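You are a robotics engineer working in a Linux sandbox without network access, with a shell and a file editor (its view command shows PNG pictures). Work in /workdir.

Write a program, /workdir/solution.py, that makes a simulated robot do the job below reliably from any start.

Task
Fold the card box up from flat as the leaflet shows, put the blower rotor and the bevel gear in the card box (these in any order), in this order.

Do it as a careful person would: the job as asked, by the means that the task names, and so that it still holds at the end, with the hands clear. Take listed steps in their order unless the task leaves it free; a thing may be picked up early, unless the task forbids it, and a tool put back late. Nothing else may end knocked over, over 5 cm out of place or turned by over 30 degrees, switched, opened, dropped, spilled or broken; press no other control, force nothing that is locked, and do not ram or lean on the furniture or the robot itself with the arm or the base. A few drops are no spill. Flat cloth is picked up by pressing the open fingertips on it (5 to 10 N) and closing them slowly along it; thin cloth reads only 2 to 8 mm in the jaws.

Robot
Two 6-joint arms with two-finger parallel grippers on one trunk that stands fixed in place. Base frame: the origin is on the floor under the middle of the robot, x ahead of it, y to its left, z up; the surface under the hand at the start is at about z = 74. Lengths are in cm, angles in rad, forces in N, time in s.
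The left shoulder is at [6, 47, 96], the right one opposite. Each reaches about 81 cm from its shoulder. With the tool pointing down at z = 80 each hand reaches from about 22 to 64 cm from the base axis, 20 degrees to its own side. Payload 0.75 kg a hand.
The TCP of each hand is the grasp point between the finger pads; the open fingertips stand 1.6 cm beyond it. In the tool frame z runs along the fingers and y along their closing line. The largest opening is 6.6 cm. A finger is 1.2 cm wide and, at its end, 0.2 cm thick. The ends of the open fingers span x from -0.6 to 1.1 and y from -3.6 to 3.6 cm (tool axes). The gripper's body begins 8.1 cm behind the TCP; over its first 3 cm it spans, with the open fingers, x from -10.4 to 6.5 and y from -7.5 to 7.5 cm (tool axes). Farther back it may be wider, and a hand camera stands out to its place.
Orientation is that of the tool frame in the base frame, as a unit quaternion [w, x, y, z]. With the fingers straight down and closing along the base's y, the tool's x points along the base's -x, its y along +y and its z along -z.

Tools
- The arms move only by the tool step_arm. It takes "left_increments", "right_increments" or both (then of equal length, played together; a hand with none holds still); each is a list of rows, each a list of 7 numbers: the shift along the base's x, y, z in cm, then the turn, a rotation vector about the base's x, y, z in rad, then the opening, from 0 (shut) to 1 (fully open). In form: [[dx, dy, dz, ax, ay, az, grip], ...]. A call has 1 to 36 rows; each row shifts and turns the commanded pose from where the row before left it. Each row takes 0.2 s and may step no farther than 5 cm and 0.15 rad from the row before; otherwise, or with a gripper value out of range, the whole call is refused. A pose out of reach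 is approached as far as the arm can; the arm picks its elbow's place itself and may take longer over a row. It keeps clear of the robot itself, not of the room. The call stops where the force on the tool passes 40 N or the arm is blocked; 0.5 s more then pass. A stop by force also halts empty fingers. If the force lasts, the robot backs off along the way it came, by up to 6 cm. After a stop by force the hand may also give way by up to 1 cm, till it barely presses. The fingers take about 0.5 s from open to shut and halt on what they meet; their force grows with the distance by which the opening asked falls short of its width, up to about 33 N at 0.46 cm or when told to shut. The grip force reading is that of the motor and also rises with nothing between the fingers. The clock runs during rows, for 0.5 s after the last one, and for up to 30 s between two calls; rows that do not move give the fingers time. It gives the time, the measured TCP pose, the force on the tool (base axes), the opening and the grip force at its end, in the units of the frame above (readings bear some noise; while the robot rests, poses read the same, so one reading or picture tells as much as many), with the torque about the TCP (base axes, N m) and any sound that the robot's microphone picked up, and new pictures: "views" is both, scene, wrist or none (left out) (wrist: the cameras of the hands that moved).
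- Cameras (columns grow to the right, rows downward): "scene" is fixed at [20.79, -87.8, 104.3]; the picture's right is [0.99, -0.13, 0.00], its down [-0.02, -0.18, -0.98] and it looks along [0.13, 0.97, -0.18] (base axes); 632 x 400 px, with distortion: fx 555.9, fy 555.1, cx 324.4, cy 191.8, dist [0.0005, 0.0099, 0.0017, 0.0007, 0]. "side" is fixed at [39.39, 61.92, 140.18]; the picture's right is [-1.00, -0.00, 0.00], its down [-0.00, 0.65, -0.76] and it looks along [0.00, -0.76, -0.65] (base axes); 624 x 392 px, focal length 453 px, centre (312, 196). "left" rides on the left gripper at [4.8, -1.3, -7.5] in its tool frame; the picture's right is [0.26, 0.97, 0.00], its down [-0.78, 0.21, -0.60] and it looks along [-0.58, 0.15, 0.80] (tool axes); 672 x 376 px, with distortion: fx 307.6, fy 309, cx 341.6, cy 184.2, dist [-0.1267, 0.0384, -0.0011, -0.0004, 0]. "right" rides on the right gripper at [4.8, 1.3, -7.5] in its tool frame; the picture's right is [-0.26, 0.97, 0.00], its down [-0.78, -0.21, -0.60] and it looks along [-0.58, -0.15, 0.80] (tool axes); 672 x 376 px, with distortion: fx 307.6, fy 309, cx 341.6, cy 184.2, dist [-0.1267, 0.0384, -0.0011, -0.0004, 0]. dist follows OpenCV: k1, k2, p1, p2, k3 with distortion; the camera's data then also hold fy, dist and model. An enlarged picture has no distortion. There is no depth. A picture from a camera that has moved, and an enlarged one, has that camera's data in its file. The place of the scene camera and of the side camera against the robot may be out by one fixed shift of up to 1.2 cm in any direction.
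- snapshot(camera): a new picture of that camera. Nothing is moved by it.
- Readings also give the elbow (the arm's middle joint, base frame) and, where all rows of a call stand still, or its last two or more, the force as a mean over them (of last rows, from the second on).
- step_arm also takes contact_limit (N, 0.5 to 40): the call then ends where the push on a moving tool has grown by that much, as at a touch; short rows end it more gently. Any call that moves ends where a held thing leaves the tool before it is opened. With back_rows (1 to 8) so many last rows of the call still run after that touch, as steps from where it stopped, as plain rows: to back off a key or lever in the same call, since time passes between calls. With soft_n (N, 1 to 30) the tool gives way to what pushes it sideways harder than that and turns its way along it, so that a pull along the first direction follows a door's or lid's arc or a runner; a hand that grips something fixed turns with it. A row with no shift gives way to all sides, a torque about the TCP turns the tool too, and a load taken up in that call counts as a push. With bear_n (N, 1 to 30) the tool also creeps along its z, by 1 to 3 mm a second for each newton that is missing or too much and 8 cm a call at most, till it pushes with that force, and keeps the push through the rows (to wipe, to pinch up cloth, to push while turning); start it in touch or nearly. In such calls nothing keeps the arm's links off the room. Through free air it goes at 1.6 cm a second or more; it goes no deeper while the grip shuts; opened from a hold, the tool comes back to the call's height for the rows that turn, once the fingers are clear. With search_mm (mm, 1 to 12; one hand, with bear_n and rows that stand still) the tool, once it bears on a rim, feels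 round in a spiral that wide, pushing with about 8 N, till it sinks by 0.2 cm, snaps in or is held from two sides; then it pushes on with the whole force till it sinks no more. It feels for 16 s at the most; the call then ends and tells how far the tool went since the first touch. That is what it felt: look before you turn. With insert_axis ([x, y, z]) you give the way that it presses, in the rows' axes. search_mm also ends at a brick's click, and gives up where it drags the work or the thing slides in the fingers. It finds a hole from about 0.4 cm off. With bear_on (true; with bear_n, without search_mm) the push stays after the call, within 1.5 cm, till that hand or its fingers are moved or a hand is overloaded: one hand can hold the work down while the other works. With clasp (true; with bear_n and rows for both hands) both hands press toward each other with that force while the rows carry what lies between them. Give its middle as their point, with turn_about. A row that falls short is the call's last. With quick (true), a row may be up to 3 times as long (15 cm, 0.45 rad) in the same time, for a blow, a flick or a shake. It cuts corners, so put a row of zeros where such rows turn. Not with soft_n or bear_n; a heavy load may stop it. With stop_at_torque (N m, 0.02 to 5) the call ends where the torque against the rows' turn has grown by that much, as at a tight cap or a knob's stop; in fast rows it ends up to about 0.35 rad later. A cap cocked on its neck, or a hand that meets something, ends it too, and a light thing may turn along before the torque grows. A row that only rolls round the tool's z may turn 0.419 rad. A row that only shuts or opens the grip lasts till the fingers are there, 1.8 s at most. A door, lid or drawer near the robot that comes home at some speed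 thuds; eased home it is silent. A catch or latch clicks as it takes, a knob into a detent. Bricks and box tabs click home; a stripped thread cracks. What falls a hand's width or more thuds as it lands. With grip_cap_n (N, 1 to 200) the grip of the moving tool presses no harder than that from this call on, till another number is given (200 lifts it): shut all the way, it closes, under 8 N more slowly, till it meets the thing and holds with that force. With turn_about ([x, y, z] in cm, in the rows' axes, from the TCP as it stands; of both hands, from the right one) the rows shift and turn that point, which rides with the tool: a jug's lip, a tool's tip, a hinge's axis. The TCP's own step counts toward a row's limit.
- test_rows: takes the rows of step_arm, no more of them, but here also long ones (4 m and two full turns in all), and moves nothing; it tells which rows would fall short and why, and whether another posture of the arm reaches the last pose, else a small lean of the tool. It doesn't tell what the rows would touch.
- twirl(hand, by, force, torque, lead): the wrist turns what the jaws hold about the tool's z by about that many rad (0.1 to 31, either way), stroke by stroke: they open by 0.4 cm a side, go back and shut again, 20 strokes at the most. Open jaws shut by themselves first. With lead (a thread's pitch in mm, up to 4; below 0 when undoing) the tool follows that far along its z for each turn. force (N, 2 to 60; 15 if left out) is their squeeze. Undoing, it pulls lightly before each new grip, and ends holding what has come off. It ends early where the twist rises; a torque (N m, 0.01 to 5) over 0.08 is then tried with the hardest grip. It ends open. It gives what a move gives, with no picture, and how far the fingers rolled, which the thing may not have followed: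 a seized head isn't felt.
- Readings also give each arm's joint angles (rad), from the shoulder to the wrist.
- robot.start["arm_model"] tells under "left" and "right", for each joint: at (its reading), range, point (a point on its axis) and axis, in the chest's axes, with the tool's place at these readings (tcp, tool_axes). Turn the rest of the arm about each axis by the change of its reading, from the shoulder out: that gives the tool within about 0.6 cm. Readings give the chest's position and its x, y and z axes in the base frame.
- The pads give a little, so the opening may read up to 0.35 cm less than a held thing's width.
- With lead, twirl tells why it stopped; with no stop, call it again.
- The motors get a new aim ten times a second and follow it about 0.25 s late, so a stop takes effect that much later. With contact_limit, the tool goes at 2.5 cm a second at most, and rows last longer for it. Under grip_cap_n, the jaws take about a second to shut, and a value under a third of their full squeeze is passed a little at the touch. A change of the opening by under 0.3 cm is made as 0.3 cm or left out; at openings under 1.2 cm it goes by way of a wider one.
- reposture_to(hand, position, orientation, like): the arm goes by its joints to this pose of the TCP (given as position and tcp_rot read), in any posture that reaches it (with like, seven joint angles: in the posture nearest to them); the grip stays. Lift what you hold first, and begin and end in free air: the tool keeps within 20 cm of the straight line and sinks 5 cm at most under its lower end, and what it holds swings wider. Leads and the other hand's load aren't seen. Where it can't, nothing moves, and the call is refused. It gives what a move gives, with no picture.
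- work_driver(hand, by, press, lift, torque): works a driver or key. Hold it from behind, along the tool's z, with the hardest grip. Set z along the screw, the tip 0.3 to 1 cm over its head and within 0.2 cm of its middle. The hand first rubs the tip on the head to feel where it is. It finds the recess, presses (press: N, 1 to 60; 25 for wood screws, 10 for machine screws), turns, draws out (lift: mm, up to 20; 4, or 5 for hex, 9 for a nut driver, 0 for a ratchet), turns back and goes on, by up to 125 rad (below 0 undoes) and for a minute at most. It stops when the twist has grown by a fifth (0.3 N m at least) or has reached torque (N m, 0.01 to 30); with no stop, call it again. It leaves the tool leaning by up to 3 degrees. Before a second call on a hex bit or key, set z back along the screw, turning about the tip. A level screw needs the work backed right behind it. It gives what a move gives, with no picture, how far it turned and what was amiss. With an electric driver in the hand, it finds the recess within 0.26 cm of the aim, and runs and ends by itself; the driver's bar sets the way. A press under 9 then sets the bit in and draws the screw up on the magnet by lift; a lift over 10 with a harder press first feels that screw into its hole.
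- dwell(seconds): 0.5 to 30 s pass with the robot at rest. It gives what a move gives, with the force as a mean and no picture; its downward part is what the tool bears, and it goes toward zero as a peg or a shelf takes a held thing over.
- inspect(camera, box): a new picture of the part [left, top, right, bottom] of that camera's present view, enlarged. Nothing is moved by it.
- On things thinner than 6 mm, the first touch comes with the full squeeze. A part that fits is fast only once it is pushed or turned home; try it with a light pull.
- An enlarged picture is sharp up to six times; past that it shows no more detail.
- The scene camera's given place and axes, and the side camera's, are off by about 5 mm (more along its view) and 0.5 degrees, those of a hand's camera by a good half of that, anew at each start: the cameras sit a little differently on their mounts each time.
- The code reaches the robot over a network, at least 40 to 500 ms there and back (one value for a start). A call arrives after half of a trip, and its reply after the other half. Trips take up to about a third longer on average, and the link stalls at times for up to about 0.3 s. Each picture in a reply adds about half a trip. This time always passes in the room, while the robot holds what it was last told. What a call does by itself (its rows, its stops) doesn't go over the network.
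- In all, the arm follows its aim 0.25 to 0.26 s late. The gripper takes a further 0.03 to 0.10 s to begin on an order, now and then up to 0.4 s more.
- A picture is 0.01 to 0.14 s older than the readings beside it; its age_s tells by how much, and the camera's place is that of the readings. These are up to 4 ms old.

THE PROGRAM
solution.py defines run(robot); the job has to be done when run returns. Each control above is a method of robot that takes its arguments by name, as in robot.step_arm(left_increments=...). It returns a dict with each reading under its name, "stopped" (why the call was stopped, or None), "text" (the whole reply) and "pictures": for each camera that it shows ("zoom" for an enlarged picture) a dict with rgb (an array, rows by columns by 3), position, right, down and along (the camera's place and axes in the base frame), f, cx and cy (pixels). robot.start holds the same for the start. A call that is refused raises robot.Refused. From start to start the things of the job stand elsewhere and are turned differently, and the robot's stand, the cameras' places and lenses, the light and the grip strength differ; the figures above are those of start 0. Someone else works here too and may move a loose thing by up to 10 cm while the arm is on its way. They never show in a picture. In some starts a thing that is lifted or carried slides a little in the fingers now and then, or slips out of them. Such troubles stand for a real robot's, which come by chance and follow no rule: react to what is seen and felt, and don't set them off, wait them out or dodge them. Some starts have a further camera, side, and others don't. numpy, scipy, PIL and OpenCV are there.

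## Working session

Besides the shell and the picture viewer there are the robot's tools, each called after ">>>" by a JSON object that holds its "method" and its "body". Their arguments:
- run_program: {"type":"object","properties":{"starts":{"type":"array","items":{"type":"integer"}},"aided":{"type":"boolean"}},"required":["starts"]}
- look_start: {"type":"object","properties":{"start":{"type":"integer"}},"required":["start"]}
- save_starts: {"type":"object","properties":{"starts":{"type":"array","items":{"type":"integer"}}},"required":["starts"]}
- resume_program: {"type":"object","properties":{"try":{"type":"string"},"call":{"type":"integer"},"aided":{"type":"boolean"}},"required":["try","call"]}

Start 0 reads:
time_s: 0.0
left_position: [28.64, 4.06, 107.27]
left_tcp_rot: [-0.005, 0.003, 1.0, 0.011]
left_ft_force: [0.2, 0.0, -0.2]
left_ft_torque: [0.02, -0.01, -0.02]
left_opening: 6.59
left_grasp_force: 0.0
left_joint angles: [1.086, 0.524, 0.0, 0.77, 0.0, 1.873, 1.08]
left_elbow: [15.39, 29.21, 119.01]
right_position: [38.22, -36.59, 98.27]
right_tcp_rot: [-0.009, -0.001, 1.0, -0.003]
right_ft_force: [-0.7, 1.2, 1.1]
right_ft_torque: [-0.03, 0.02, -0.01]
right_opening: 6.59
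right_grasp_force: 0.0
right_joint angles: [0.312, -0.023, 0.0, 1.859, 0.002, 1.325, 0.309]
right_elbow: [10.98, -45.4, 126.1]
chest position: [0.01, -0.01, 96.0]
chest axes: [[1.0, -0.0004, 0.0], [0.0004, 1.0, 0.0], [0.0, 0.0, 1.0]]
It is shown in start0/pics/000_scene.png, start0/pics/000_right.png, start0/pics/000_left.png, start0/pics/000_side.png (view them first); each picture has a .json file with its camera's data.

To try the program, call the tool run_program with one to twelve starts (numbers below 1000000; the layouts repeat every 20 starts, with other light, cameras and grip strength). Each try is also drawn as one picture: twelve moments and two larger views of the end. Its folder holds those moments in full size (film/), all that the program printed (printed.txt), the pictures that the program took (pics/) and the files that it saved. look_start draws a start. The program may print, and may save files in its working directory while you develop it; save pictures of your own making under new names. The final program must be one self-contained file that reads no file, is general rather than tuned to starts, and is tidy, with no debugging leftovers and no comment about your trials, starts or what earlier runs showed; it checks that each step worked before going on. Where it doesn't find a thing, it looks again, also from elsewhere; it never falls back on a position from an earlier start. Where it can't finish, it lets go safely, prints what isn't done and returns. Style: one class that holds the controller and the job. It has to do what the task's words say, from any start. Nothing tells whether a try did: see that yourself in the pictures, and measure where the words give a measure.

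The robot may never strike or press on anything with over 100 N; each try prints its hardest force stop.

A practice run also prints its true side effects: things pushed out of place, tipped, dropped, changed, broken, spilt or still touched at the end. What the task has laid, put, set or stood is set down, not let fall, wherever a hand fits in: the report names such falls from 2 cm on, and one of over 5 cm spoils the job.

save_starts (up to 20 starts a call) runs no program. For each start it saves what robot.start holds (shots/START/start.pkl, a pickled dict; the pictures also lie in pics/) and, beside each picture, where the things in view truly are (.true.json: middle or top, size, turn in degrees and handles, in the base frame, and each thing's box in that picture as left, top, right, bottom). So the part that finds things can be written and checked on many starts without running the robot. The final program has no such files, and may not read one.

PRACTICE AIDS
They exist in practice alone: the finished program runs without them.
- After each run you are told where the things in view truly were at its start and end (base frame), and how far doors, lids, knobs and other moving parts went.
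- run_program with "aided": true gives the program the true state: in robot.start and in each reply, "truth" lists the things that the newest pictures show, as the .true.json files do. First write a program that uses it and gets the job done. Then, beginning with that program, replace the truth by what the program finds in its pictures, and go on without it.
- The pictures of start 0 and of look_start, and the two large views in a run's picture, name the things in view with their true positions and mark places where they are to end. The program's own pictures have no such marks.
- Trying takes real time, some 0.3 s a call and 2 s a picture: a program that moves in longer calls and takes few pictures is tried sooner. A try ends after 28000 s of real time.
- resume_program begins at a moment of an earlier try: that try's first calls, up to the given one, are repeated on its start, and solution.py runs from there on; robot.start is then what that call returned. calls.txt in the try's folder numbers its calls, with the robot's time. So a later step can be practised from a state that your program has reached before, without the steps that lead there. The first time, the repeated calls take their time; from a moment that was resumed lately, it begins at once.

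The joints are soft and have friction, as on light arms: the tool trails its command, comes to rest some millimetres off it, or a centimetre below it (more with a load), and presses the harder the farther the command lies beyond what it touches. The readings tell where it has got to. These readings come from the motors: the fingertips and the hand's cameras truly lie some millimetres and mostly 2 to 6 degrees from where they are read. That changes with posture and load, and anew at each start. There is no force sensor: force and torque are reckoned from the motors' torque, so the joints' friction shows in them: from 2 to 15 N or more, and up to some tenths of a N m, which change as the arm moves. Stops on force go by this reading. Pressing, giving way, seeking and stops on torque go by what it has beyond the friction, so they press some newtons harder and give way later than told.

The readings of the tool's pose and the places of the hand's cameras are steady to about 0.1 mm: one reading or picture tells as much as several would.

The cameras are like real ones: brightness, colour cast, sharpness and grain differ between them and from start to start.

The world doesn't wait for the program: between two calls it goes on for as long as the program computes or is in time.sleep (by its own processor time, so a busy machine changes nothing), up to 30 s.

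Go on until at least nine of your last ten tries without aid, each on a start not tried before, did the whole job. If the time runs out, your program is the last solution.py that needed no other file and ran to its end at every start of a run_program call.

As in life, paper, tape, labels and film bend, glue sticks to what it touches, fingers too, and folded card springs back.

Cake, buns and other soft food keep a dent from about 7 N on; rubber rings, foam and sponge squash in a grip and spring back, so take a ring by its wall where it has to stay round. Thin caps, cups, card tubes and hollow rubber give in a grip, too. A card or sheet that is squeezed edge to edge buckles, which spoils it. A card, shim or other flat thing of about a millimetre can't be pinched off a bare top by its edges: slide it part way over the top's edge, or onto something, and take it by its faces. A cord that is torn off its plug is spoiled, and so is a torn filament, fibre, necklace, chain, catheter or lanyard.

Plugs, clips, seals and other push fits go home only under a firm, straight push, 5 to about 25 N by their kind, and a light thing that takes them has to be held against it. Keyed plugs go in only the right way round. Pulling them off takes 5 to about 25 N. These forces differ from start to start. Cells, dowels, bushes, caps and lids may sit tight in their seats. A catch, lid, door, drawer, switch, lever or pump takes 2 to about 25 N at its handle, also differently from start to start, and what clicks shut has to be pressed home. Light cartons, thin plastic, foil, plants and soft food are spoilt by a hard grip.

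```bash
cd /workdir; ls -laR . | head -60; nproc; free -g; python3 -V; pip list 2>/dev/null
```

```text
.:
total 16
drwxr-xr-x  4 agent agent 4096 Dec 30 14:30 .
drwxr-xr-x 22 root  root  4096 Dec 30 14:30 ..
drwxr-xr-x  2 agent agent 4096 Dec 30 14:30 pics
drwxr-xr-x  3 agent agent 4096 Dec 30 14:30 start0

./pics:
total 8
drwxr-xr-x 2 agent agent 4096 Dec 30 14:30 .
drwxr-xr-x 4 agent agent 4096 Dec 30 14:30 ..

./start0:
total 12
drwxr-xr-x 3 agent agent 4096 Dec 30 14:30 .
drwxr-xr-x 4 agent agent 4096 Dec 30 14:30 ..
drwxr-xr-x 2 agent agent 4096 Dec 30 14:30 pics

./start0/pics:
total 1324
drwxr-xr-x 2 agent agent   4096 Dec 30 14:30 .
drwxr-xr-x 3 agent agent   4096 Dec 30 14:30 ..
-rw-r--r-- 1 agent agent    273 Jan  1  1970 000_left.json
-rw-r--r-- 1 agent agent 308006 Jan  1  1970 000_left.png
-rw-r--r-- 1 agent agent    277 Jan  1  1970 000_right.json
-rw-r--r-- 1 agent agent 312876 Jan  1  1970 000_right.png
-rw-r--r-- 1 agent agent    271 Jan  1  1970 000_scene.json
-rw-r--r-- 1 agent agent 375130 Jan  1  1970 000_scene.png
-rw-r--r-- 1 agent agent    194 Jan  1  1970 000_side.json
-rw-r--r-- 1 agent agent 326057 Jan  1  1970 000_side.png
2
               total        used        free      shared  buff/cache   available
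Mem:               3           0           3           0           0           3
Swap:              0           0           0
Python 3.13.15
```

View /workdir/start0/pics/000_scene.png

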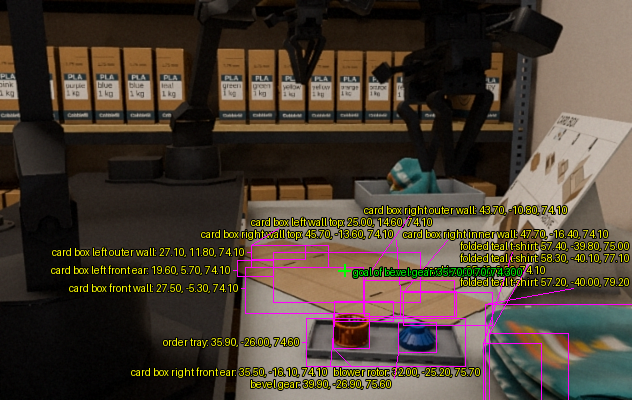

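View /workdir/start0/pics/000_right.png

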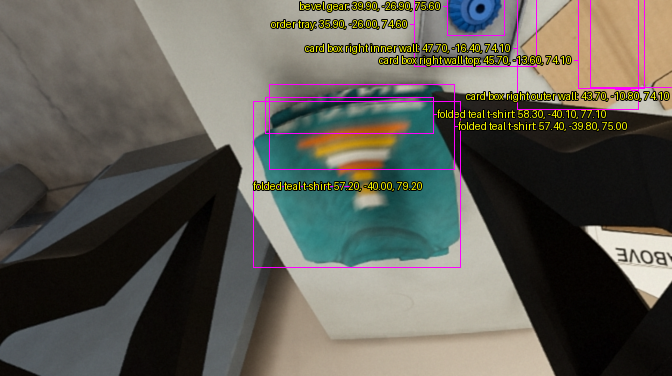

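View /workdir/start0/pics/000_left.png

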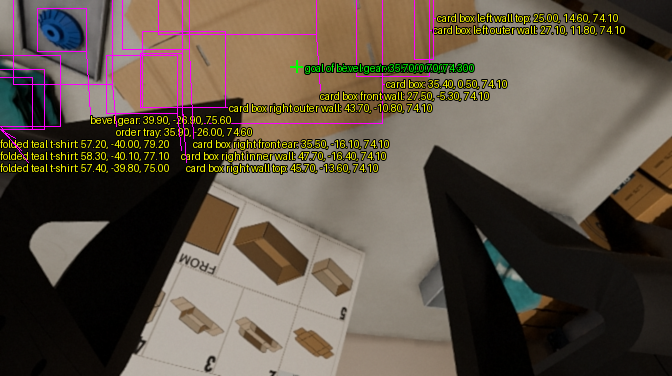

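View /workdir/start0/pics/000_side.png

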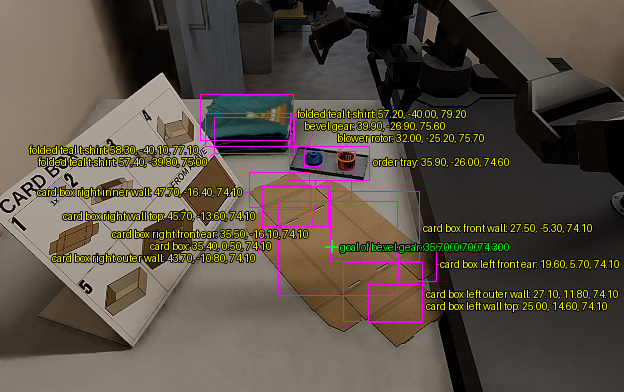

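>>> {"method": "save_starts", "body": {"starts": [0,1,2,3,4,5,6,7,8,9,10,11,12,13,14,15,16,17,18,19]}}

```text
shots/0: start.pkl, pics/000_scene.true.json, pics/000_right.true.json, pics/000_left.true.json, pics/000_side.true.json
shots/1: start.pkl, pics/000_scene.true.json, pics/000_right.true.json, pics/000_left.true.json, pics/000_side.true.json
shots/2: start.pkl, pics/000_scene.true.json, pics/000_right.true.json, pics/000_left.true.json, pics/000_side.true.json
shots/3: start.pkl, pics/000_scene.true.json, pics/000_right.true.json, pics/000_left.true.json, pics/000_side.true.json
shots/4: start.pkl, pics/000_scene.true.json, pics/000_right.true.json, pics/000_left.true.json, pics/000_side.true.json
shots/5: start.pkl, pics/000_scene.true.json, pics/000_right.true.json, pics/000_left.true.json, pics/000_side.true.json
shots/6: start.pkl, pics/000_scene.true.json, pics/000_right.true.json, pics/000_left.true.json, pics/000_side.true.json
shots/7: start.pkl, pics/000_scene.true.json, pics/000_right.true.json, pics/000_left.true.json, pics/000_side.true.json
shots/8: start.pkl, pics/000_scene.true.json, pics/000_right.true.json, pics/000_left.true.json, pics/000_side.true.json
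shots/9: start.pkl, pics/000_scene.true.json, pics/000_right.true.json, pics/000_left.true.json, pics/000_side.true.json
shots/10: start.pkl, pics/000_scene.true.json, pics/000_right.true.json, pics/000_left.true.json, pics/000_side.true.json
shots/11: start.pkl, pics/000_scene.true.json, pics/000_right.true.json, pics/000_left.true.json, pics/000_side.true.json
shots/12: start.pkl, pics/000_scene.true.json, pics/000_right.true.json, pics/000_left.true.json, pics/000_side.true.json
shots/13: start.pkl, pics/000_scene.true.json, pics/000_right.true.json, pics/000_left.true.json, pics/000_side.true.json
shots/14: start.pkl, pics/000_scene.true.json, pics/000_right.true.json, pics/000_left.true.json, pics/000_side.true.json
shots/15: start.pkl, pics/000_scene.true.json, pics/000_right.true.json, pics/000_left.true.json, pics/000_side.true.json
shots/16: start.pkl, pics/000_scene.true.json, pics/000_right.true.json, pics/000_left.true.json, pics/000_side.true.json
shots/17: start.pkl, pics/000_scene.true.json, pics/000_right.true.json, pics/000_left.true.json, pics/000_side.true.json
shots/18: start.pkl, pics/000_scene.true.json, pics/000_right.true.json, pics/000_left.true.json, pics/000_side.true.json
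shots/19: start.pkl, pics/000_scene.true.json, pics/000_right.true.json, pics/000_left.true.json, pics/000_side.true.json
```

```bash
cd /workdir; cat start0/pics/*.json; python3 -c "
import numpy, scipy, cv2, PIL; print(numpy.__version__, scipy.__version__, cv2.__version__, PIL.__version__)"; python3 -c "import matplotlib; print(matplotlib.__version__)"; python3 -c "import mujoco"
```

```text
{"position": [23.97, 2.62, 114.75], "right": [-0.2518, 0.9675, 0.0221], "down": [0.7824, 0.19, 0.5931], "along": [0.5697, 0.1667, -0.8048], "f": 307.6, "cx": 341.6, "cy": 184.2, "fy": 309.0, "dist": [-0.1267, 0.0384, -0.0011, -0.0004, 0], "model": "radial", "age_s": 0.019}{"position": [33.63, -35.37, 105.85], "right": [0.2546, 0.967, -0.009], "down": [0.7858, -0.2015, 0.5847], "along": [0.5636, -0.1559, -0.8112], "f": 307.6, "cx": 341.6, "cy": 184.2, "fy": 309.0, "dist": [-0.1267, 0.0384, -0.0011, -0.0004, 0], "model": "radial", "age_s": 0.046}{"position": [20.79, -87.8, 104.3], "right": [0.9916, -0.1291, 0.0], "down": [-0.0239, -0.1834, -0.9827], "along": [0.1269, 0.9745, -0.185], "f": 555.9, "cx": 324.4, "cy": 191.8, "fy": 555.1, "dist": [0.0005, 0.0099, 0.0017, 0.0007, 0], "model": "radial", "age_s": 0.035}{"position": [39.39, 61.92, 140.18], "right": [-1.0, -0.0023, 0.0], "down": [-0.0015, 0.6492, -0.7607], "along": [0.0017, -0.7606, -0.6492], "f": 452.9, "cx": 312.0, "cy": 196.0, "age_s": 0.039}2.3.5 1.16.1 4.12.0 12.3.0Traceback (most recent call last):
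  File "<string>", line 1, in <module>
    import matplotlib; print(matplotlib.__version__)
    ^^^^^^^^^^^^^^^^^
ModuleNotFoundError: No module named 'matplotlib'
```

```bash
cd /workdir; python3 -c "import mujoco; print(mujoco.__version__)"; python3 -m pip list 2>/dev/null; cat shots/0/pics/000_side.true.json; echo; python3 -c "
import pickle
s=pickle.load(open('shots/0/start.pkl','rb'))
for k,v in s.items():
    if k=='pictures':
        for c,p in v.items(): print(c,{a:(b if a!='rgb' else b.shape) for a,b in p.items()})
    else: print(k,':',v)
"
```

```text
3.10.0
{"time_s": 0.0, "things": [{"name": "card box", "centre": [35.4, 0.5, 74.1], "size": [21.6, 13.3, 0.3], "yaw": -54.0, "tilt": 0, "foot_top_z": [74.0, 74.3], "box": [278, 201, 397, 295]}, {"name": "blower rotor", "centre": [32.0, -25.2, 75.7], "size": [4.4, 4.4, 2.6], "yaw": -102.0, "tilt": 0, "foot_top_z": [74.4, 77.0], "box": [337, 151, 355, 171]}, {"name": "card box inside", "top": [35.7, 0.7, 74.3], "size": [17.2, 10.6], "yaw": -54.0}, {"name": "bevel gear", "centre": [39.9, -26.9, 75.6], "size": [4.1, 4.1, 2.4], "yaw": -102.0, "tilt": 0, "foot_top_z": [74.4, 76.8], "box": [304, 151, 323, 166]}, {"name": "order tray", "centre": [35.9, -26.0, 74.6], "size": [9.0, 18.0, 1.2], "yaw": -102.0, "tilt": 0, "foot_top_z": [74.0, 75.2], "box": [289, 146, 369, 180]}, {"name": "folded teal t-shirt", "centre": [57.2, -40.0, 79.2], "size": [21.5, 24.4, 2.1], "yaw": -90.0, "tilt": 0, "foot_top_z": [78.1, 80.2], "box": [200, 94, 293, 140]}, {"name": "folded teal t-shirt", "centre": [58.3, -40.1, 77.1], "size": [21.5, 24.4, 2.1], "yaw": -89.0, "tilt": 0, "foot_top_z": [75.9, 78.3], "box": [205, 113, 290, 146]}, {"name": "folded teal t-shirt", "centre": [57.4, -39.8, 75.0], "size": [21.5, 24.4, 2.1], "yaw": -91.0, "tilt":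 0, "foot_top_z": [73.8, 76.2], "box": [214, 117, 294, 153]}, {"name": "card box right front ear", "centre": [35.5, -16.1, 74.1], "handles": [[37.3, -17.8, 74.1]], "moves": "turns", "axis": [-0.81, -0.59, 0.0], "pivot": [33.6, -13.8, 74.1], "now": 0.0, "shut_open": [90.0, 0.0], "box": [315, 180, 351, 201]}, {"name": "card box right inner wall", "centre": [47.7, -16.4, 74.1], "handles": [[49.1, -18.2, 74.1]], "moves": "turns", "axis": [-0.81, -0.59, 0.0], "pivot": [45.9, -13.9, 74.1], "now": 0.0, "shut_open": [90.0, 0.0], "box": [249, 172, 309, 207]}, {"name": "card box left outer wall", "centre": [27.1, 11.8, 74.1], "moves": "turns", "axis": [0.81, 0.59, 0.0], "pivot": [29.0, 9.2, 74.1], "now": 0.0, "shut_open": [90.0, 0.0], "box": [343, 262, 422, 321]}, {"name": "card box right wall top", "centre": [45.7, -13.6, 74.1], "moves": "turns", "axis": [-0.81, -0.59, 0.0], "pivot": [45.5, -13.3, 74.1], "now": 0.0, "shut_open": [90.0, 0.0], "box": [262, 185, 311, 209]}, {"name": "card box left front ear", "centre": [19.6, 5.7, 74.1], "handles": [[18.5, 7.9, 74.1]], "moves": "turns", "axis": [0.81, 0.59, 0.0], "pivot": [21.2, 3.1, 74.1], "now": 0.0, "shut_open": [90.0, 0.0], "box": [398, 247, 436, 281]}, {"name": "card box front wall", "centre": [27.5, -5.3, 74.1], "moves": "turns", "axis": [-0.59, 0.81, 0.0], "pivot": [30.0, -3.4, 74.1], "now": 0.0, "shut_open": [90.0, 0.0], "box": [330, 191, 419, 261]}, {"name": "card box left wall top", "centre": [25.0, 14.6, 74.1], "moves": "turns", "axis": [0.81, 0.59, 0.0], "pivot": [25.3, 14.3, 74.1], "now": 0.0, "shut_open": [90.0, 0.0], "box": [368, 284, 422, 322]}, {"name": "card box right outer wall", "centre": [43.7, -10.8, 74.1], "moves": "turns", "axis": [-0.81, -0.59, 0.0], "pivot": [41.8, -8.2, 74.1], "now": 0.0, "shut_open": [90.0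, 0.0], "box": [262, 186, 328, 226]}]}
stopped : None
text : time_s: 0.0
left_position: [28.64, 4.06, 107.27]
left_tcp_rot: [-0.005, 0.003, 1.0, 0.011]
left_ft_force: [0.2, 0.0, -0.2]
left_ft_torque: [0.02, -0.01, -0.02]
left_opening: 6.59
left_grasp_force: 0.0
left_joint angles: [1.086, 0.524, 0.0, 0.77, 0.0, 1.873, 1.08]
left_elbow: [15.39, 29.21, 119.01]
right_position: [38.22, -36.59, 98.27]
right_tcp_rot: [-0.009, -0.001, 1.0, -0.003]
right_ft_force: [-0.7, 1.2, 1.1]
right_ft_torque: [-0.03, 0.02, -0.01]
right_opening: 6.59
right_grasp_force: 0.0
right_joint angles: [0.312, -0.023, 0.0, 1.859, 0.002, 1.325, 0.309]
right_elbow: [10.98, -45.4, 126.1]
chest position: [0.01, -0.01, 96.0]
chest axes: [[1.0, -0.0004, 0.0], [0.0004, 1.0, 0.0], [0.0, 0.0, 1.0]]
time_s : 0.0
left_position : [28.64, 4.06, 107.27]
left_tcp_rot : [-0.005, 0.003, 1.0, 0.011]
left_ft_force : [0.2, 0.0, -0.2]
left_ft_torque : [0.02, -0.01, -0.02]
left_opening : 6.59
left_grasp_force : 0.0
left_joint angles : [1.086, 0.524, 0.0, 0.77, 0.0, 1.873, 1.08]
left_elbow : [15.39, 29.21, 119.01]
right_position : [38.22, -36.59, 98.27]
right_tcp_rot : [-0.009, -0.001, 1.0, -0.003]
right_ft_force : [-0.7, 1.2, 1.1]
right_ft_torque : [-0.03, 0.02, -0.01]
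right_opening : 6.59
right_grasp_force : 0.0
right_joint angles : [0.312, -0.023, 0.0, 1.859, 0.002, 1.325, 0.309]
right_elbow : [10.98, -45.4, 126.1]
chest position : [0.01, -0.01, 96.0]
chest axes : [[1.0, -0.0004, 0.0], [0.0004, 1.0, 0.0], [0.0, 0.0, 1.0]]
scene {'position': array([ 20.79, -87.8 , 104.3 ]), 'right': array([ 0.9916, -0.1291,  0.    ]), 'down': array([-0.0239, -0.1834, -0.9827]), 'along': array([ 0.1269,  0.9745, -0.185 ]), 'f': 555.9, 'cx': 324.4, 'cy': 191.8, 'fy': 555.1, 'dist': array([0.0005, 0.0099, 0.0017, 0.0007, 0.    ]), 'model': 'radial', 'age_s': 0.035, 'rgb': (400, 632, 3)}
right {'position': array([ 33.63, -35.37, 105.85]), 'right': array([ 0.2546,  0.967 , -0.009 ]), 'down': array([ 0.7858, -0.2015,  0.5847]), 'along': array([ 0.5636, -0.1559, -0.8112]), 'f': 307.6, 'cx': 341.6, 'cy': 184.2, 'fy': 309.0, 'dist': array([-0.1267,  0.0384, -0.0011, -0.0004,  0.    ]), 'model': 'radial', 'age_s': 0.046, 'rgb': (376, 672, 3)}
left {'position': array([ 23.97,   2.62, 114.75]), 'right': array([-0.2518,  0.9675,  0.0221]), 'down': array([0.7824, 0.19  , 0.5931]), 'along': array([ 0.5697,  0.1667, -0.8048]), 'f': 307.6, 'cx': 341.6, 'cy': 184.2, 'fy': 309.0, 'dist': array([-0.1267,  0.0384, -0.0011, -0.0004,  0.    ]), 'model': 'radial', 'age_s': 0.019, 'rgb': (376, 672, 3)}
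side {'position': array([ 39.39,  61.92, 140.18]), 'right': array([-1.    , -0.0023,  0.    ]), 'down': array([-0.0015,  0.6492, -0.7607]), 'along': array([ 0.0017, -0.7606, -0.6492]), 'f': 452.9, 'cx': 312.0, 'cy': 196.0, 'age_s': 0.039, 'rgb': (392, 624, 3)}
arm_model : {'left': {'at': [1.08559, 0.5236, 0.0, 0.76969, 0.00035, 1.87239, 1.08071], 'range': [[-3.05433, 3.05433], [-1.81514, 1.22173], [0.0, 0.0], [0.03491, 3.10669], [-3.05433, 3.05433], [-1.8326, 2.19911], [-3.05433, 3.05433]], 'point': [[6.0, 47.0, -4.81], [6.0, 47.0, 0.0], [6.0, 47.0, 0.0], [15.4, 29.17, 23.01], [24.37, 12.16, 28.49], [28.86, 3.65, 31.23], [28.74, 3.87, 20.75]], 'axis': [[0.0, 0.0, -1.0], [0.8846, 0.4664, 0.0], [0.0, 0.0, 0.0], [0.8846, 0.4664, 0.0], [-0.4485, 0.8507, -0.274], [0.8846, 0.4663, -0.0003], [0.0114, -0.0211, 0.9997]], 'slides': [False, False, False, False, False, False, False], 'tcp': [28.63, 4.07, 11.26], 'tool_axes': [[-0.9999, 0.0041, 0.0107], [0.0043, 0.9998, 0.021], [-0.0106, 0.0211, -0.9997]]}, 'right': {'at': [0.31224, -0.02182, 0.0, 1.85843, 0.0014, 1.32418, 0.30945], 'range': [[-3.05433, 3.05433], [-1.81514, 1.22173], [0.0, 0.0], [0.03491, 3.10669], [-3.05433, 3.05433], [-1.8326, 2.19911], [-3.05433, 3.05433]], 'point': [[6.0, -47.0, -4.8], [6.0, -47.0, 0.0], [6.0, -47.0, 0.0], [11.04, -45.37, 30.12], [29.41, -39.44, 24.87], [38.59, -36.48, 22.24], [38.39, -36.53, 11.77]], 'axis': [[0.0, 0.0, 1.0], [-0.3072, 0.9517, 0.0], [0.0, 0.0, 0.0], [-0.3072, 0.9517, 0.0], [0.9182, 0.2964, -0.2627], [-0.3068, 0.9518, 0.0014], [-0.0187, -0.0045, -0.9998]], 'slides': [False, False, False, False, False, False, False], 'tcp': [38.22, -36.57, 2.27], 'tool_axes': [[-0.9998, -0.0016, 0.0179], [-0.0017, 1.0, -0.0045], [-0.0179, -0.0045, -0.9998]]}}
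```

```bash
cd /workdir; mkdir -p v; cat > mont.py <<'E'
import pickle,sys,cv2,numpy as np,json
cam=sys.argv[1]; ids=[int(a) for a in sys.argv[3:]]
ims=[]
for i in ids:
    s=pickle.load(open(f'shots/{i}/start.pkl','rb'))
    if cam in s['pictures']:
        im=cv2.resize(s['pictures'][cam]['rgb'][:,:,::-1],(632,400))
    else: im=np.zeros((400,632,3),np.uint8)
    cv2.putText(im,str(i),(5,25),0,0.8,(0,255,255),2); ims.append(im)
while len(ims)%3: ims.append(ims[0]*0)
cv2.imwrite(sys.argv[2],np.vstack([np.hstack(ims[i:i+3]) for i in range(0,len(ims),3)]))
E
python3 mont.py scene v/s1.png 0 1 2 3 4 5 6 7 8; python3 mont.py scene v/s2.png 9 10 11 12 13 14 15 16 17 18 19;python3 mont.py side v/d1.png 0 1 2 3 4 5 6 7 8 9 10 11
python3 - <<'E'
import json,pickle,glob
for i in range(20):
    s=pickle.load(open(f'/workdir/shots/{i}/start.pkl','rb'))
    th={}
    for f in glob.glob(f'/workdir/shots/{i}/pics/*.true.json'):
        for t in json.load(open(f))['things']: th[t['name']]=t
    print(i,list(s['pictures']),s['left_position'],s['right_position'],s['chest position'], s['pictures']['scene']['position'])
    for n,t in th.items():
        if 'size' in t: print('    ',n,t.get('centre',t.get('top')),t['size'],t['yaw'])
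E
```

```text
0 ['scene', 'right', 'left', 'side'] [28.64, 4.06, 107.27] [38.22, -36.59, 98.27] [0.01, -0.01, 96.0] [ 20.79 -87.8  104.3 ]
     card box [35.4, 0.5, 74.1] [21.6, 13.3, 0.3] -54.0
     blower rotor [32.0, -25.2, 75.7] [4.4, 4.4, 2.6] -102.0
     card box inside [35.7, 0.7, 74.3] [17.2, 10.6] -54.0
     bevel gear [39.9, -26.9, 75.6] [4.1, 4.1, 2.4] -102.0
     order tray [35.9, -26.0, 74.6] [9.0, 18.0, 1.2] -102.0
     folded teal t-shirt [57.4, -39.8, 75.0] [21.5, 24.4, 2.1] -91.0
1 ['scene', 'right', 'left', 'side'] [39.38, 36.89, 105.96] [34.91, -4.03, 101.87] [-0.01, 0.01, 95.99] [ 28.16 -69.53 103.65]
     card box [38.7, 23.0, 74.1] [21.6, 13.3, 0.3] -101.0
     blower rotor [25.9, -7.7, 75.7] [4.4, 4.4, 2.6] -149.0
     card box inside [39.1, 22.9, 74.3] [17.2, 10.6] -101.0
     bevel gear [30.0, -14.5, 75.6] [4.1, 4.1, 2.4] -149.0
     order tray [28.0, -11.1, 74.6] [9.0, 18.0, 1.2] -149.0
2 ['scene', 'right', 'left', 'side'] [36.6, 20.14, 103.45] [28.18, -6.09, 104.67] [0.0, 0.01, 95.99] [ 17.83 -63.2  124.15]
     card box [41.0, 17.5, 74.1] [21.6, 13.3, 0.3] -110.0
     blower rotor [34.1, -12.5, 75.7] [4.4, 4.4, 2.6] -86.0
     card box inside [41.3, 17.3, 74.3] [17.2, 10.6] -110.0
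     bevel gear [42.1, -11.8, 75.6] [4.1, 4.1, 2.4] -86.0
     order tray [38.1, -12.2, 74.6] [9.0, 18.0, 1.2] -86.0
3 ['scene', 'right', 'left', 'side'] [36.26, 30.14, 96.93] [33.72, -10.23, 102.5] [0.0, -0.0, 96.01] [  36.9  -105.19  118.53]
     card box [26.0, 19.8, 74.1] [21.6, 13.3, 0.3] -66.0
     blower rotor [25.2, -20.2, 75.7] [4.4, 4.4, 2.6] -3.0
     card box inside [26.4, 19.9, 74.3] [17.2, 10.6] -66.0
     bevel gear [25.6, -12.2, 75.6] [4.1, 4.1, 2.4] -3.0
     order tray [25.4, -16.2, 74.6] [9.0, 18.0, 1.2] -3.0
     box leaflet [63.5, 19.4, 87.3] [42.0, 19.3, 26.5] -107.0
4 ['scene', 'right', 'left', 'side'] [43.31, 23.1, 97.56] [28.3, -5.49, 106.15] [-0.01, 0.02, 96.02] [-16.84 -50.64 121.07]
     card box [30.8, 16.9, 74.1] [21.6, 13.3, 0.3] -103.0
     blower rotor [26.4, -15.2, 75.7] [4.4, 4.4, 2.6] -105.0
     card box inside [31.1, 16.8, 74.3] [17.2, 10.6] -103.0
     bevel gear [34.2, -17.4, 75.6] [4.1, 4.1, 2.4] -105.0
     box leaflet [61.3, 18.8, 87.3] [42.0, 19.3, 26.5] -105.0
5 ['scene', 'right', 'left', 'side'] [32.87, 13.17, 102.03] [39.4, -22.2, 102.01] [-0.0, -0.02, 96.01] [-19.52 -38.14 123.69]
     card box [42.6, 13.8, 74.1] [21.6, 13.3, 0.3] -64.0
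     blower rotor [39.5, -24.9, 75.7] [4.4, 4.4, 2.6] -79.0
     card box inside [43.0, 14.0, 74.3] [17.2, 10.6] -64.0
     bevel gear [47.4, -23.4, 75.6] [4.1, 4.1, 2.4] -79.0
     order tray [43.5, -24.1, 74.6] [9.0, 18.0, 1.2] -79.0
6 ['scene', 'right', 'left', 'side'] [34.78, 5.8, 102.56] [37.4, -18.64, 101.87] [-0.01, -0.01, 96.0] [ 29.87 -81.65 120.7 ]
     card box [42.0, 9.5, 74.1] [21.6, 13.3, 0.3] -93.0
     blower rotor [34.2, -25.7, 75.7] [4.4, 4.4, 2.6] -148.0
     card box inside [42.4, 9.5, 74.3] [17.2, 10.6] -93.0
     bevel gear [38.4, -32.5, 75.6] [4.1, 4.1, 2.4] -148.0
     order tray [36.3, -29.1, 74.6] [9.0, 18.0, 1.2] -148.0
7 ['scene', 'right', 'left', 'side'] [28.86, 1.64, 105.03] [33.07, -34.79, 102.7] [0.0, -0.01, 96.0] [  0.49 -79.76 117.86]
     card box [40.1, 1.0, 74.1] [21.6, 13.3, 0.3] -98.0
     blower rotor [27.1, -32.9, 75.7] [4.4, 4.4, 2.6] -64.0
     card box inside [40.5, 0.9, 74.3] [17.2, 10.6] -98.0
     bevel gear [34.3, -29.4, 75.6] [4.1, 4.1, 2.4] -64.0
     order tray [30.7, -31.2, 74.6] [9.0, 18.0, 1.2] -64.0
     folded teal t-shirt [57.4, -44.8, 75.0] [21.5, 24.4, 2.1] -91.0
8 ['scene', 'right', 'left', 'side'] [33.79, 10.24, 102.07] [31.13, -16.77, 105.46] [-0.02, 0.0, 95.98] [ 12.88 -78.2  103.31]
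     card box [28.0, 8.8, 74.1] [21.6, 13.3, 0.3] -107.0
     blower rotor [26.7, -22.7, 75.7] [4.4, 4.4, 2.6] -97.0
     card box inside [28.3, 8.7, 74.3] [17.2, 10.6] -107.0
     bevel gear [34.6, -23.7, 75.6] [4.1, 4.1, 2.4] -97.0
     order tray [30.7, -23.2, 74.6] [9.0, 18.0, 1.2] -97.0
9 ['scene', 'right', 'left', 'side'] [38.2, 16.94, 97.09] [32.68, -13.26, 99.09] [-0.01, -0.01, 95.99] [ 58.87 -99.38 124.73]
     card box [34.0, 18.8, 74.1] [21.6, 13.3, 0.3] -67.0
     blower rotor [38.0, -21.7, 75.7] [4.4, 4.4, 2.6] -68.0
     card box inside [34.4, 19.0, 74.3] [17.2, 10.6] -67.0
     bevel gear [45.4, -18.6, 75.6] [4.1, 4.1, 2.4] -68.0
     order tray [41.7, -20.1, 74.6] [9.0, 18.0, 1.2] -68.0
10 ['scene', 'right', 'left', 'side'] [45.74, 26.87, 97.62] [33.42, -11.12, 102.16] [-0.0, -0.01, 95.99] [-15.75 -45.67 122.84]
     card box [35.0, 14.2, 74.1] [21.6, 13.3, 0.3] -90.0
     blower rotor [31.6, -16.5, 75.7] [4.4, 4.4, 2.6] -112.0
     card box inside [35.4, 14.2, 74.3] [17.2, 10.6] -90.0
     bevel gear [39.0, -19.6, 75.6] [4.1, 4.1, 2.4] -112.0
     order tray [35.3, -18.0, 74.6] [9.0, 18.0, 1.2] -112.0
11 ['scene', 'right', 'left', 'side'] [28.88, 0.0, 105.53] [43.31, -40.02, 102.41] [-0.01, -0.0, 96.01] [  21.56 -128.21  121.1 ]
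     card box [40.7, 1.1, 74.1] [21.6, 13.3, 0.3] -102.0
     blower rotor [32.9, -31.3, 75.7] [4.4, 4.4, 2.6] -168.0
     card box inside [41.1, 1.0, 74.3] [17.2, 10.6] -102.0
     bevel gear [34.7, -39.1, 75.6] [4.1, 4.1, 2.4] -168.0
     folded teal t-shirt [57.5, -44.7, 75.0] [21.5, 24.4, 2.1] -91.0
     order tray [33.8, -35.2, 74.6] [9.0, 18.0, 1.2] -168.0
12 ['scene', 'right', 'left', 'side'] [38.02, 17.32, 98.54] [33.54, -10.91, 98.76] [0.01, -0.0, 96.01] [-15.9  -57.06 122.98]
     card box [31.8, 13.2, 74.1] [21.6, 13.3, 0.3] -103.0
     blower rotor [23.5, -17.2, 75.7] [4.4, 4.4, 2.6] -107.0
     card box inside [32.2, 13.1, 74.3] [17.2, 10.6] -103.0
     bevel gear [31.1, -19.5, 75.6] [4.1, 4.1, 2.4] -107.0
     order tray [27.3, -18.4, 74.6] [9.0, 18.0, 1.2] -107.0
13 ['scene', 'right', 'left', 'side'] [38.2, 41.09, 97.32] [28.53, 1.85, 94.25] [-0.01, 0.0, 96.01] [ 40.97 -67.19 117.08]
     card box [35.3, 26.6, 74.1] [21.6, 13.3, 0.3] -66.0
     blower rotor [22.0, -6.6, 75.7] [4.4, 4.4, 2.6] -100.0
     card box inside [35.6, 26.8, 74.3] [17.2, 10.6] -66.0
     bevel gear [29.9, -7.9, 75.6] [4.1, 4.1, 2.4] -100.0
     order tray [25.9, -7.2, 74.6] [9.0, 18.0, 1.2] -100.0
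14 ['scene', 'right', 'left', 'side'] [35.37, 26.98, 98.31] [28.72, -1.03, 100.33] [-0.01, -0.0, 96.0] [-16.84 -50.7  125.51]
     card box [33.5, 25.0, 74.1] [21.6, 13.3, 0.3] -92.0
     blower rotor [22.4, -9.6, 75.7] [4.4, 4.4, 2.6] 179.0
     card box inside [33.9, 25.0, 74.3] [17.2, 10.6] -92.0
     bevel gear [22.2, -17.6, 75.6] [4.1, 4.1, 2.4] 179.0
     order tray [22.3, -13.6, 74.6] [9.0, 18.0, 1.2] 179.0
15 ['scene', 'right', 'left', 'side'] [35.23, 30.1, 104.79] [34.84, -4.4, 96.91] [0.01, 0.03, 96.0] [  9.89 -70.49 119.4 ]
     card box [29.7, 26.9, 74.1] [21.6, 13.3, 0.3] -93.0
     blower rotor [27.6, -15.2, 75.7] [4.4, 4.4, 2.6] -64.0
     card box inside [30.0, 26.8, 74.3] [17.2, 10.6] -93.0
     bevel gear [34.8, -11.7, 75.6] [4.1, 4.1, 2.4] -64.0
     order tray [31.2, -13.5, 74.6] [9.0, 18.0, 1.2] -64.0
     folded teal t-shirt [57.2, -25.0, 79.2] [21.5, 24.4, 2.1] -90.0
16 ['scene', 'right', 'left', 'side'] [32.53, 13.95, 103.04] [34.0, -9.14, 99.01] [-0.0, -0.01, 96.02] [ 46.08 -72.79 107.03]
     card box [32.5, 16.1, 74.1] [21.6, 13.3, 0.3] -82.0
     blower rotor [33.3, -22.5, 75.7] [4.4, 4.4, 2.6] 11.0
     card box inside [32.9, 16.1, 74.3] [17.2, 10.6] -82.0
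     bevel gear [31.7, -14.7, 75.6] [4.1, 4.1, 2.4] 11.0
     order tray [32.5, -18.6, 74.6] [9.0, 18.0, 1.2] 11.0
17 ['scene', 'right', 'left', 'side'] [35.19, 2.1, 101.42] [37.62, -38.48, 99.5] [0.01, -0.01, 96.01] [ 18.24 -86.94 118.4 ]
     card box [42.1, -2.4, 74.1] [21.6, 13.3, 0.3] -83.0
     blower rotor [34.5, -32.3, 75.7] [4.4, 4.4, 2.6] 45.0
     card box inside [42.5, -2.3, 74.3] [17.2, 10.6] -83.0
     bevel gear [28.9, -26.6, 75.6] [4.1, 4.1, 2.4] 45.0
     order tray [31.7, -29.4, 74.6] [9.0, 18.0, 1.2] 45.0
     folded teal t-shirt [57.4, -44.8, 75.0] [21.5, 24.4, 2.1] -91.0
18 ['scene', 'right', 'left', 'side'] [33.35, 11.57, 97.98] [31.51, -16.06, 102.81] [0.01, 0.0, 96.0] [ 16.98 -77.88 110.52]
     card box [36.0, 7.2, 74.1] [21.6, 13.3, 0.3] -59.0
     blower rotor [32.6, -25.8, 75.7] [4.4, 4.4, 2.6] -79.0
     card box inside [36.4, 7.4, 74.3] [17.2, 10.6] -59.0
     bevel gear [40.5, -24.3, 75.6] [4.1, 4.1, 2.4] -79.0
     order tray [36.5, -25.1, 74.6] [9.0, 18.0, 1.2] -79.0
19 ['scene', 'right', 'left', 'side'] [41.03, 24.21, 102.58] [27.2, -9.58, 106.76] [-0.01, -0.01, 95.99] [ 19.02 -67.69 126.58]
     card box [37.6, 17.2, 74.1] [21.6, 13.3, 0.3] -67.0
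     blower rotor [35.7, -15.0, 75.7] [4.4, 4.4, 2.6] -92.0
     card box inside [38.0, 17.4, 74.3] [17.2, 10.6] -67.0
     bevel gear [43.7, -15.3, 75.6] [4.1, 4.1, 2.4] -92.0
     order tray [39.7, -15.2, 74.6] [9.0, 18.0, 1.2] -92.0
     box leaflet [71.9, 21.2, 87.3] [42.0, 19.3, 26.5] -71.0
```

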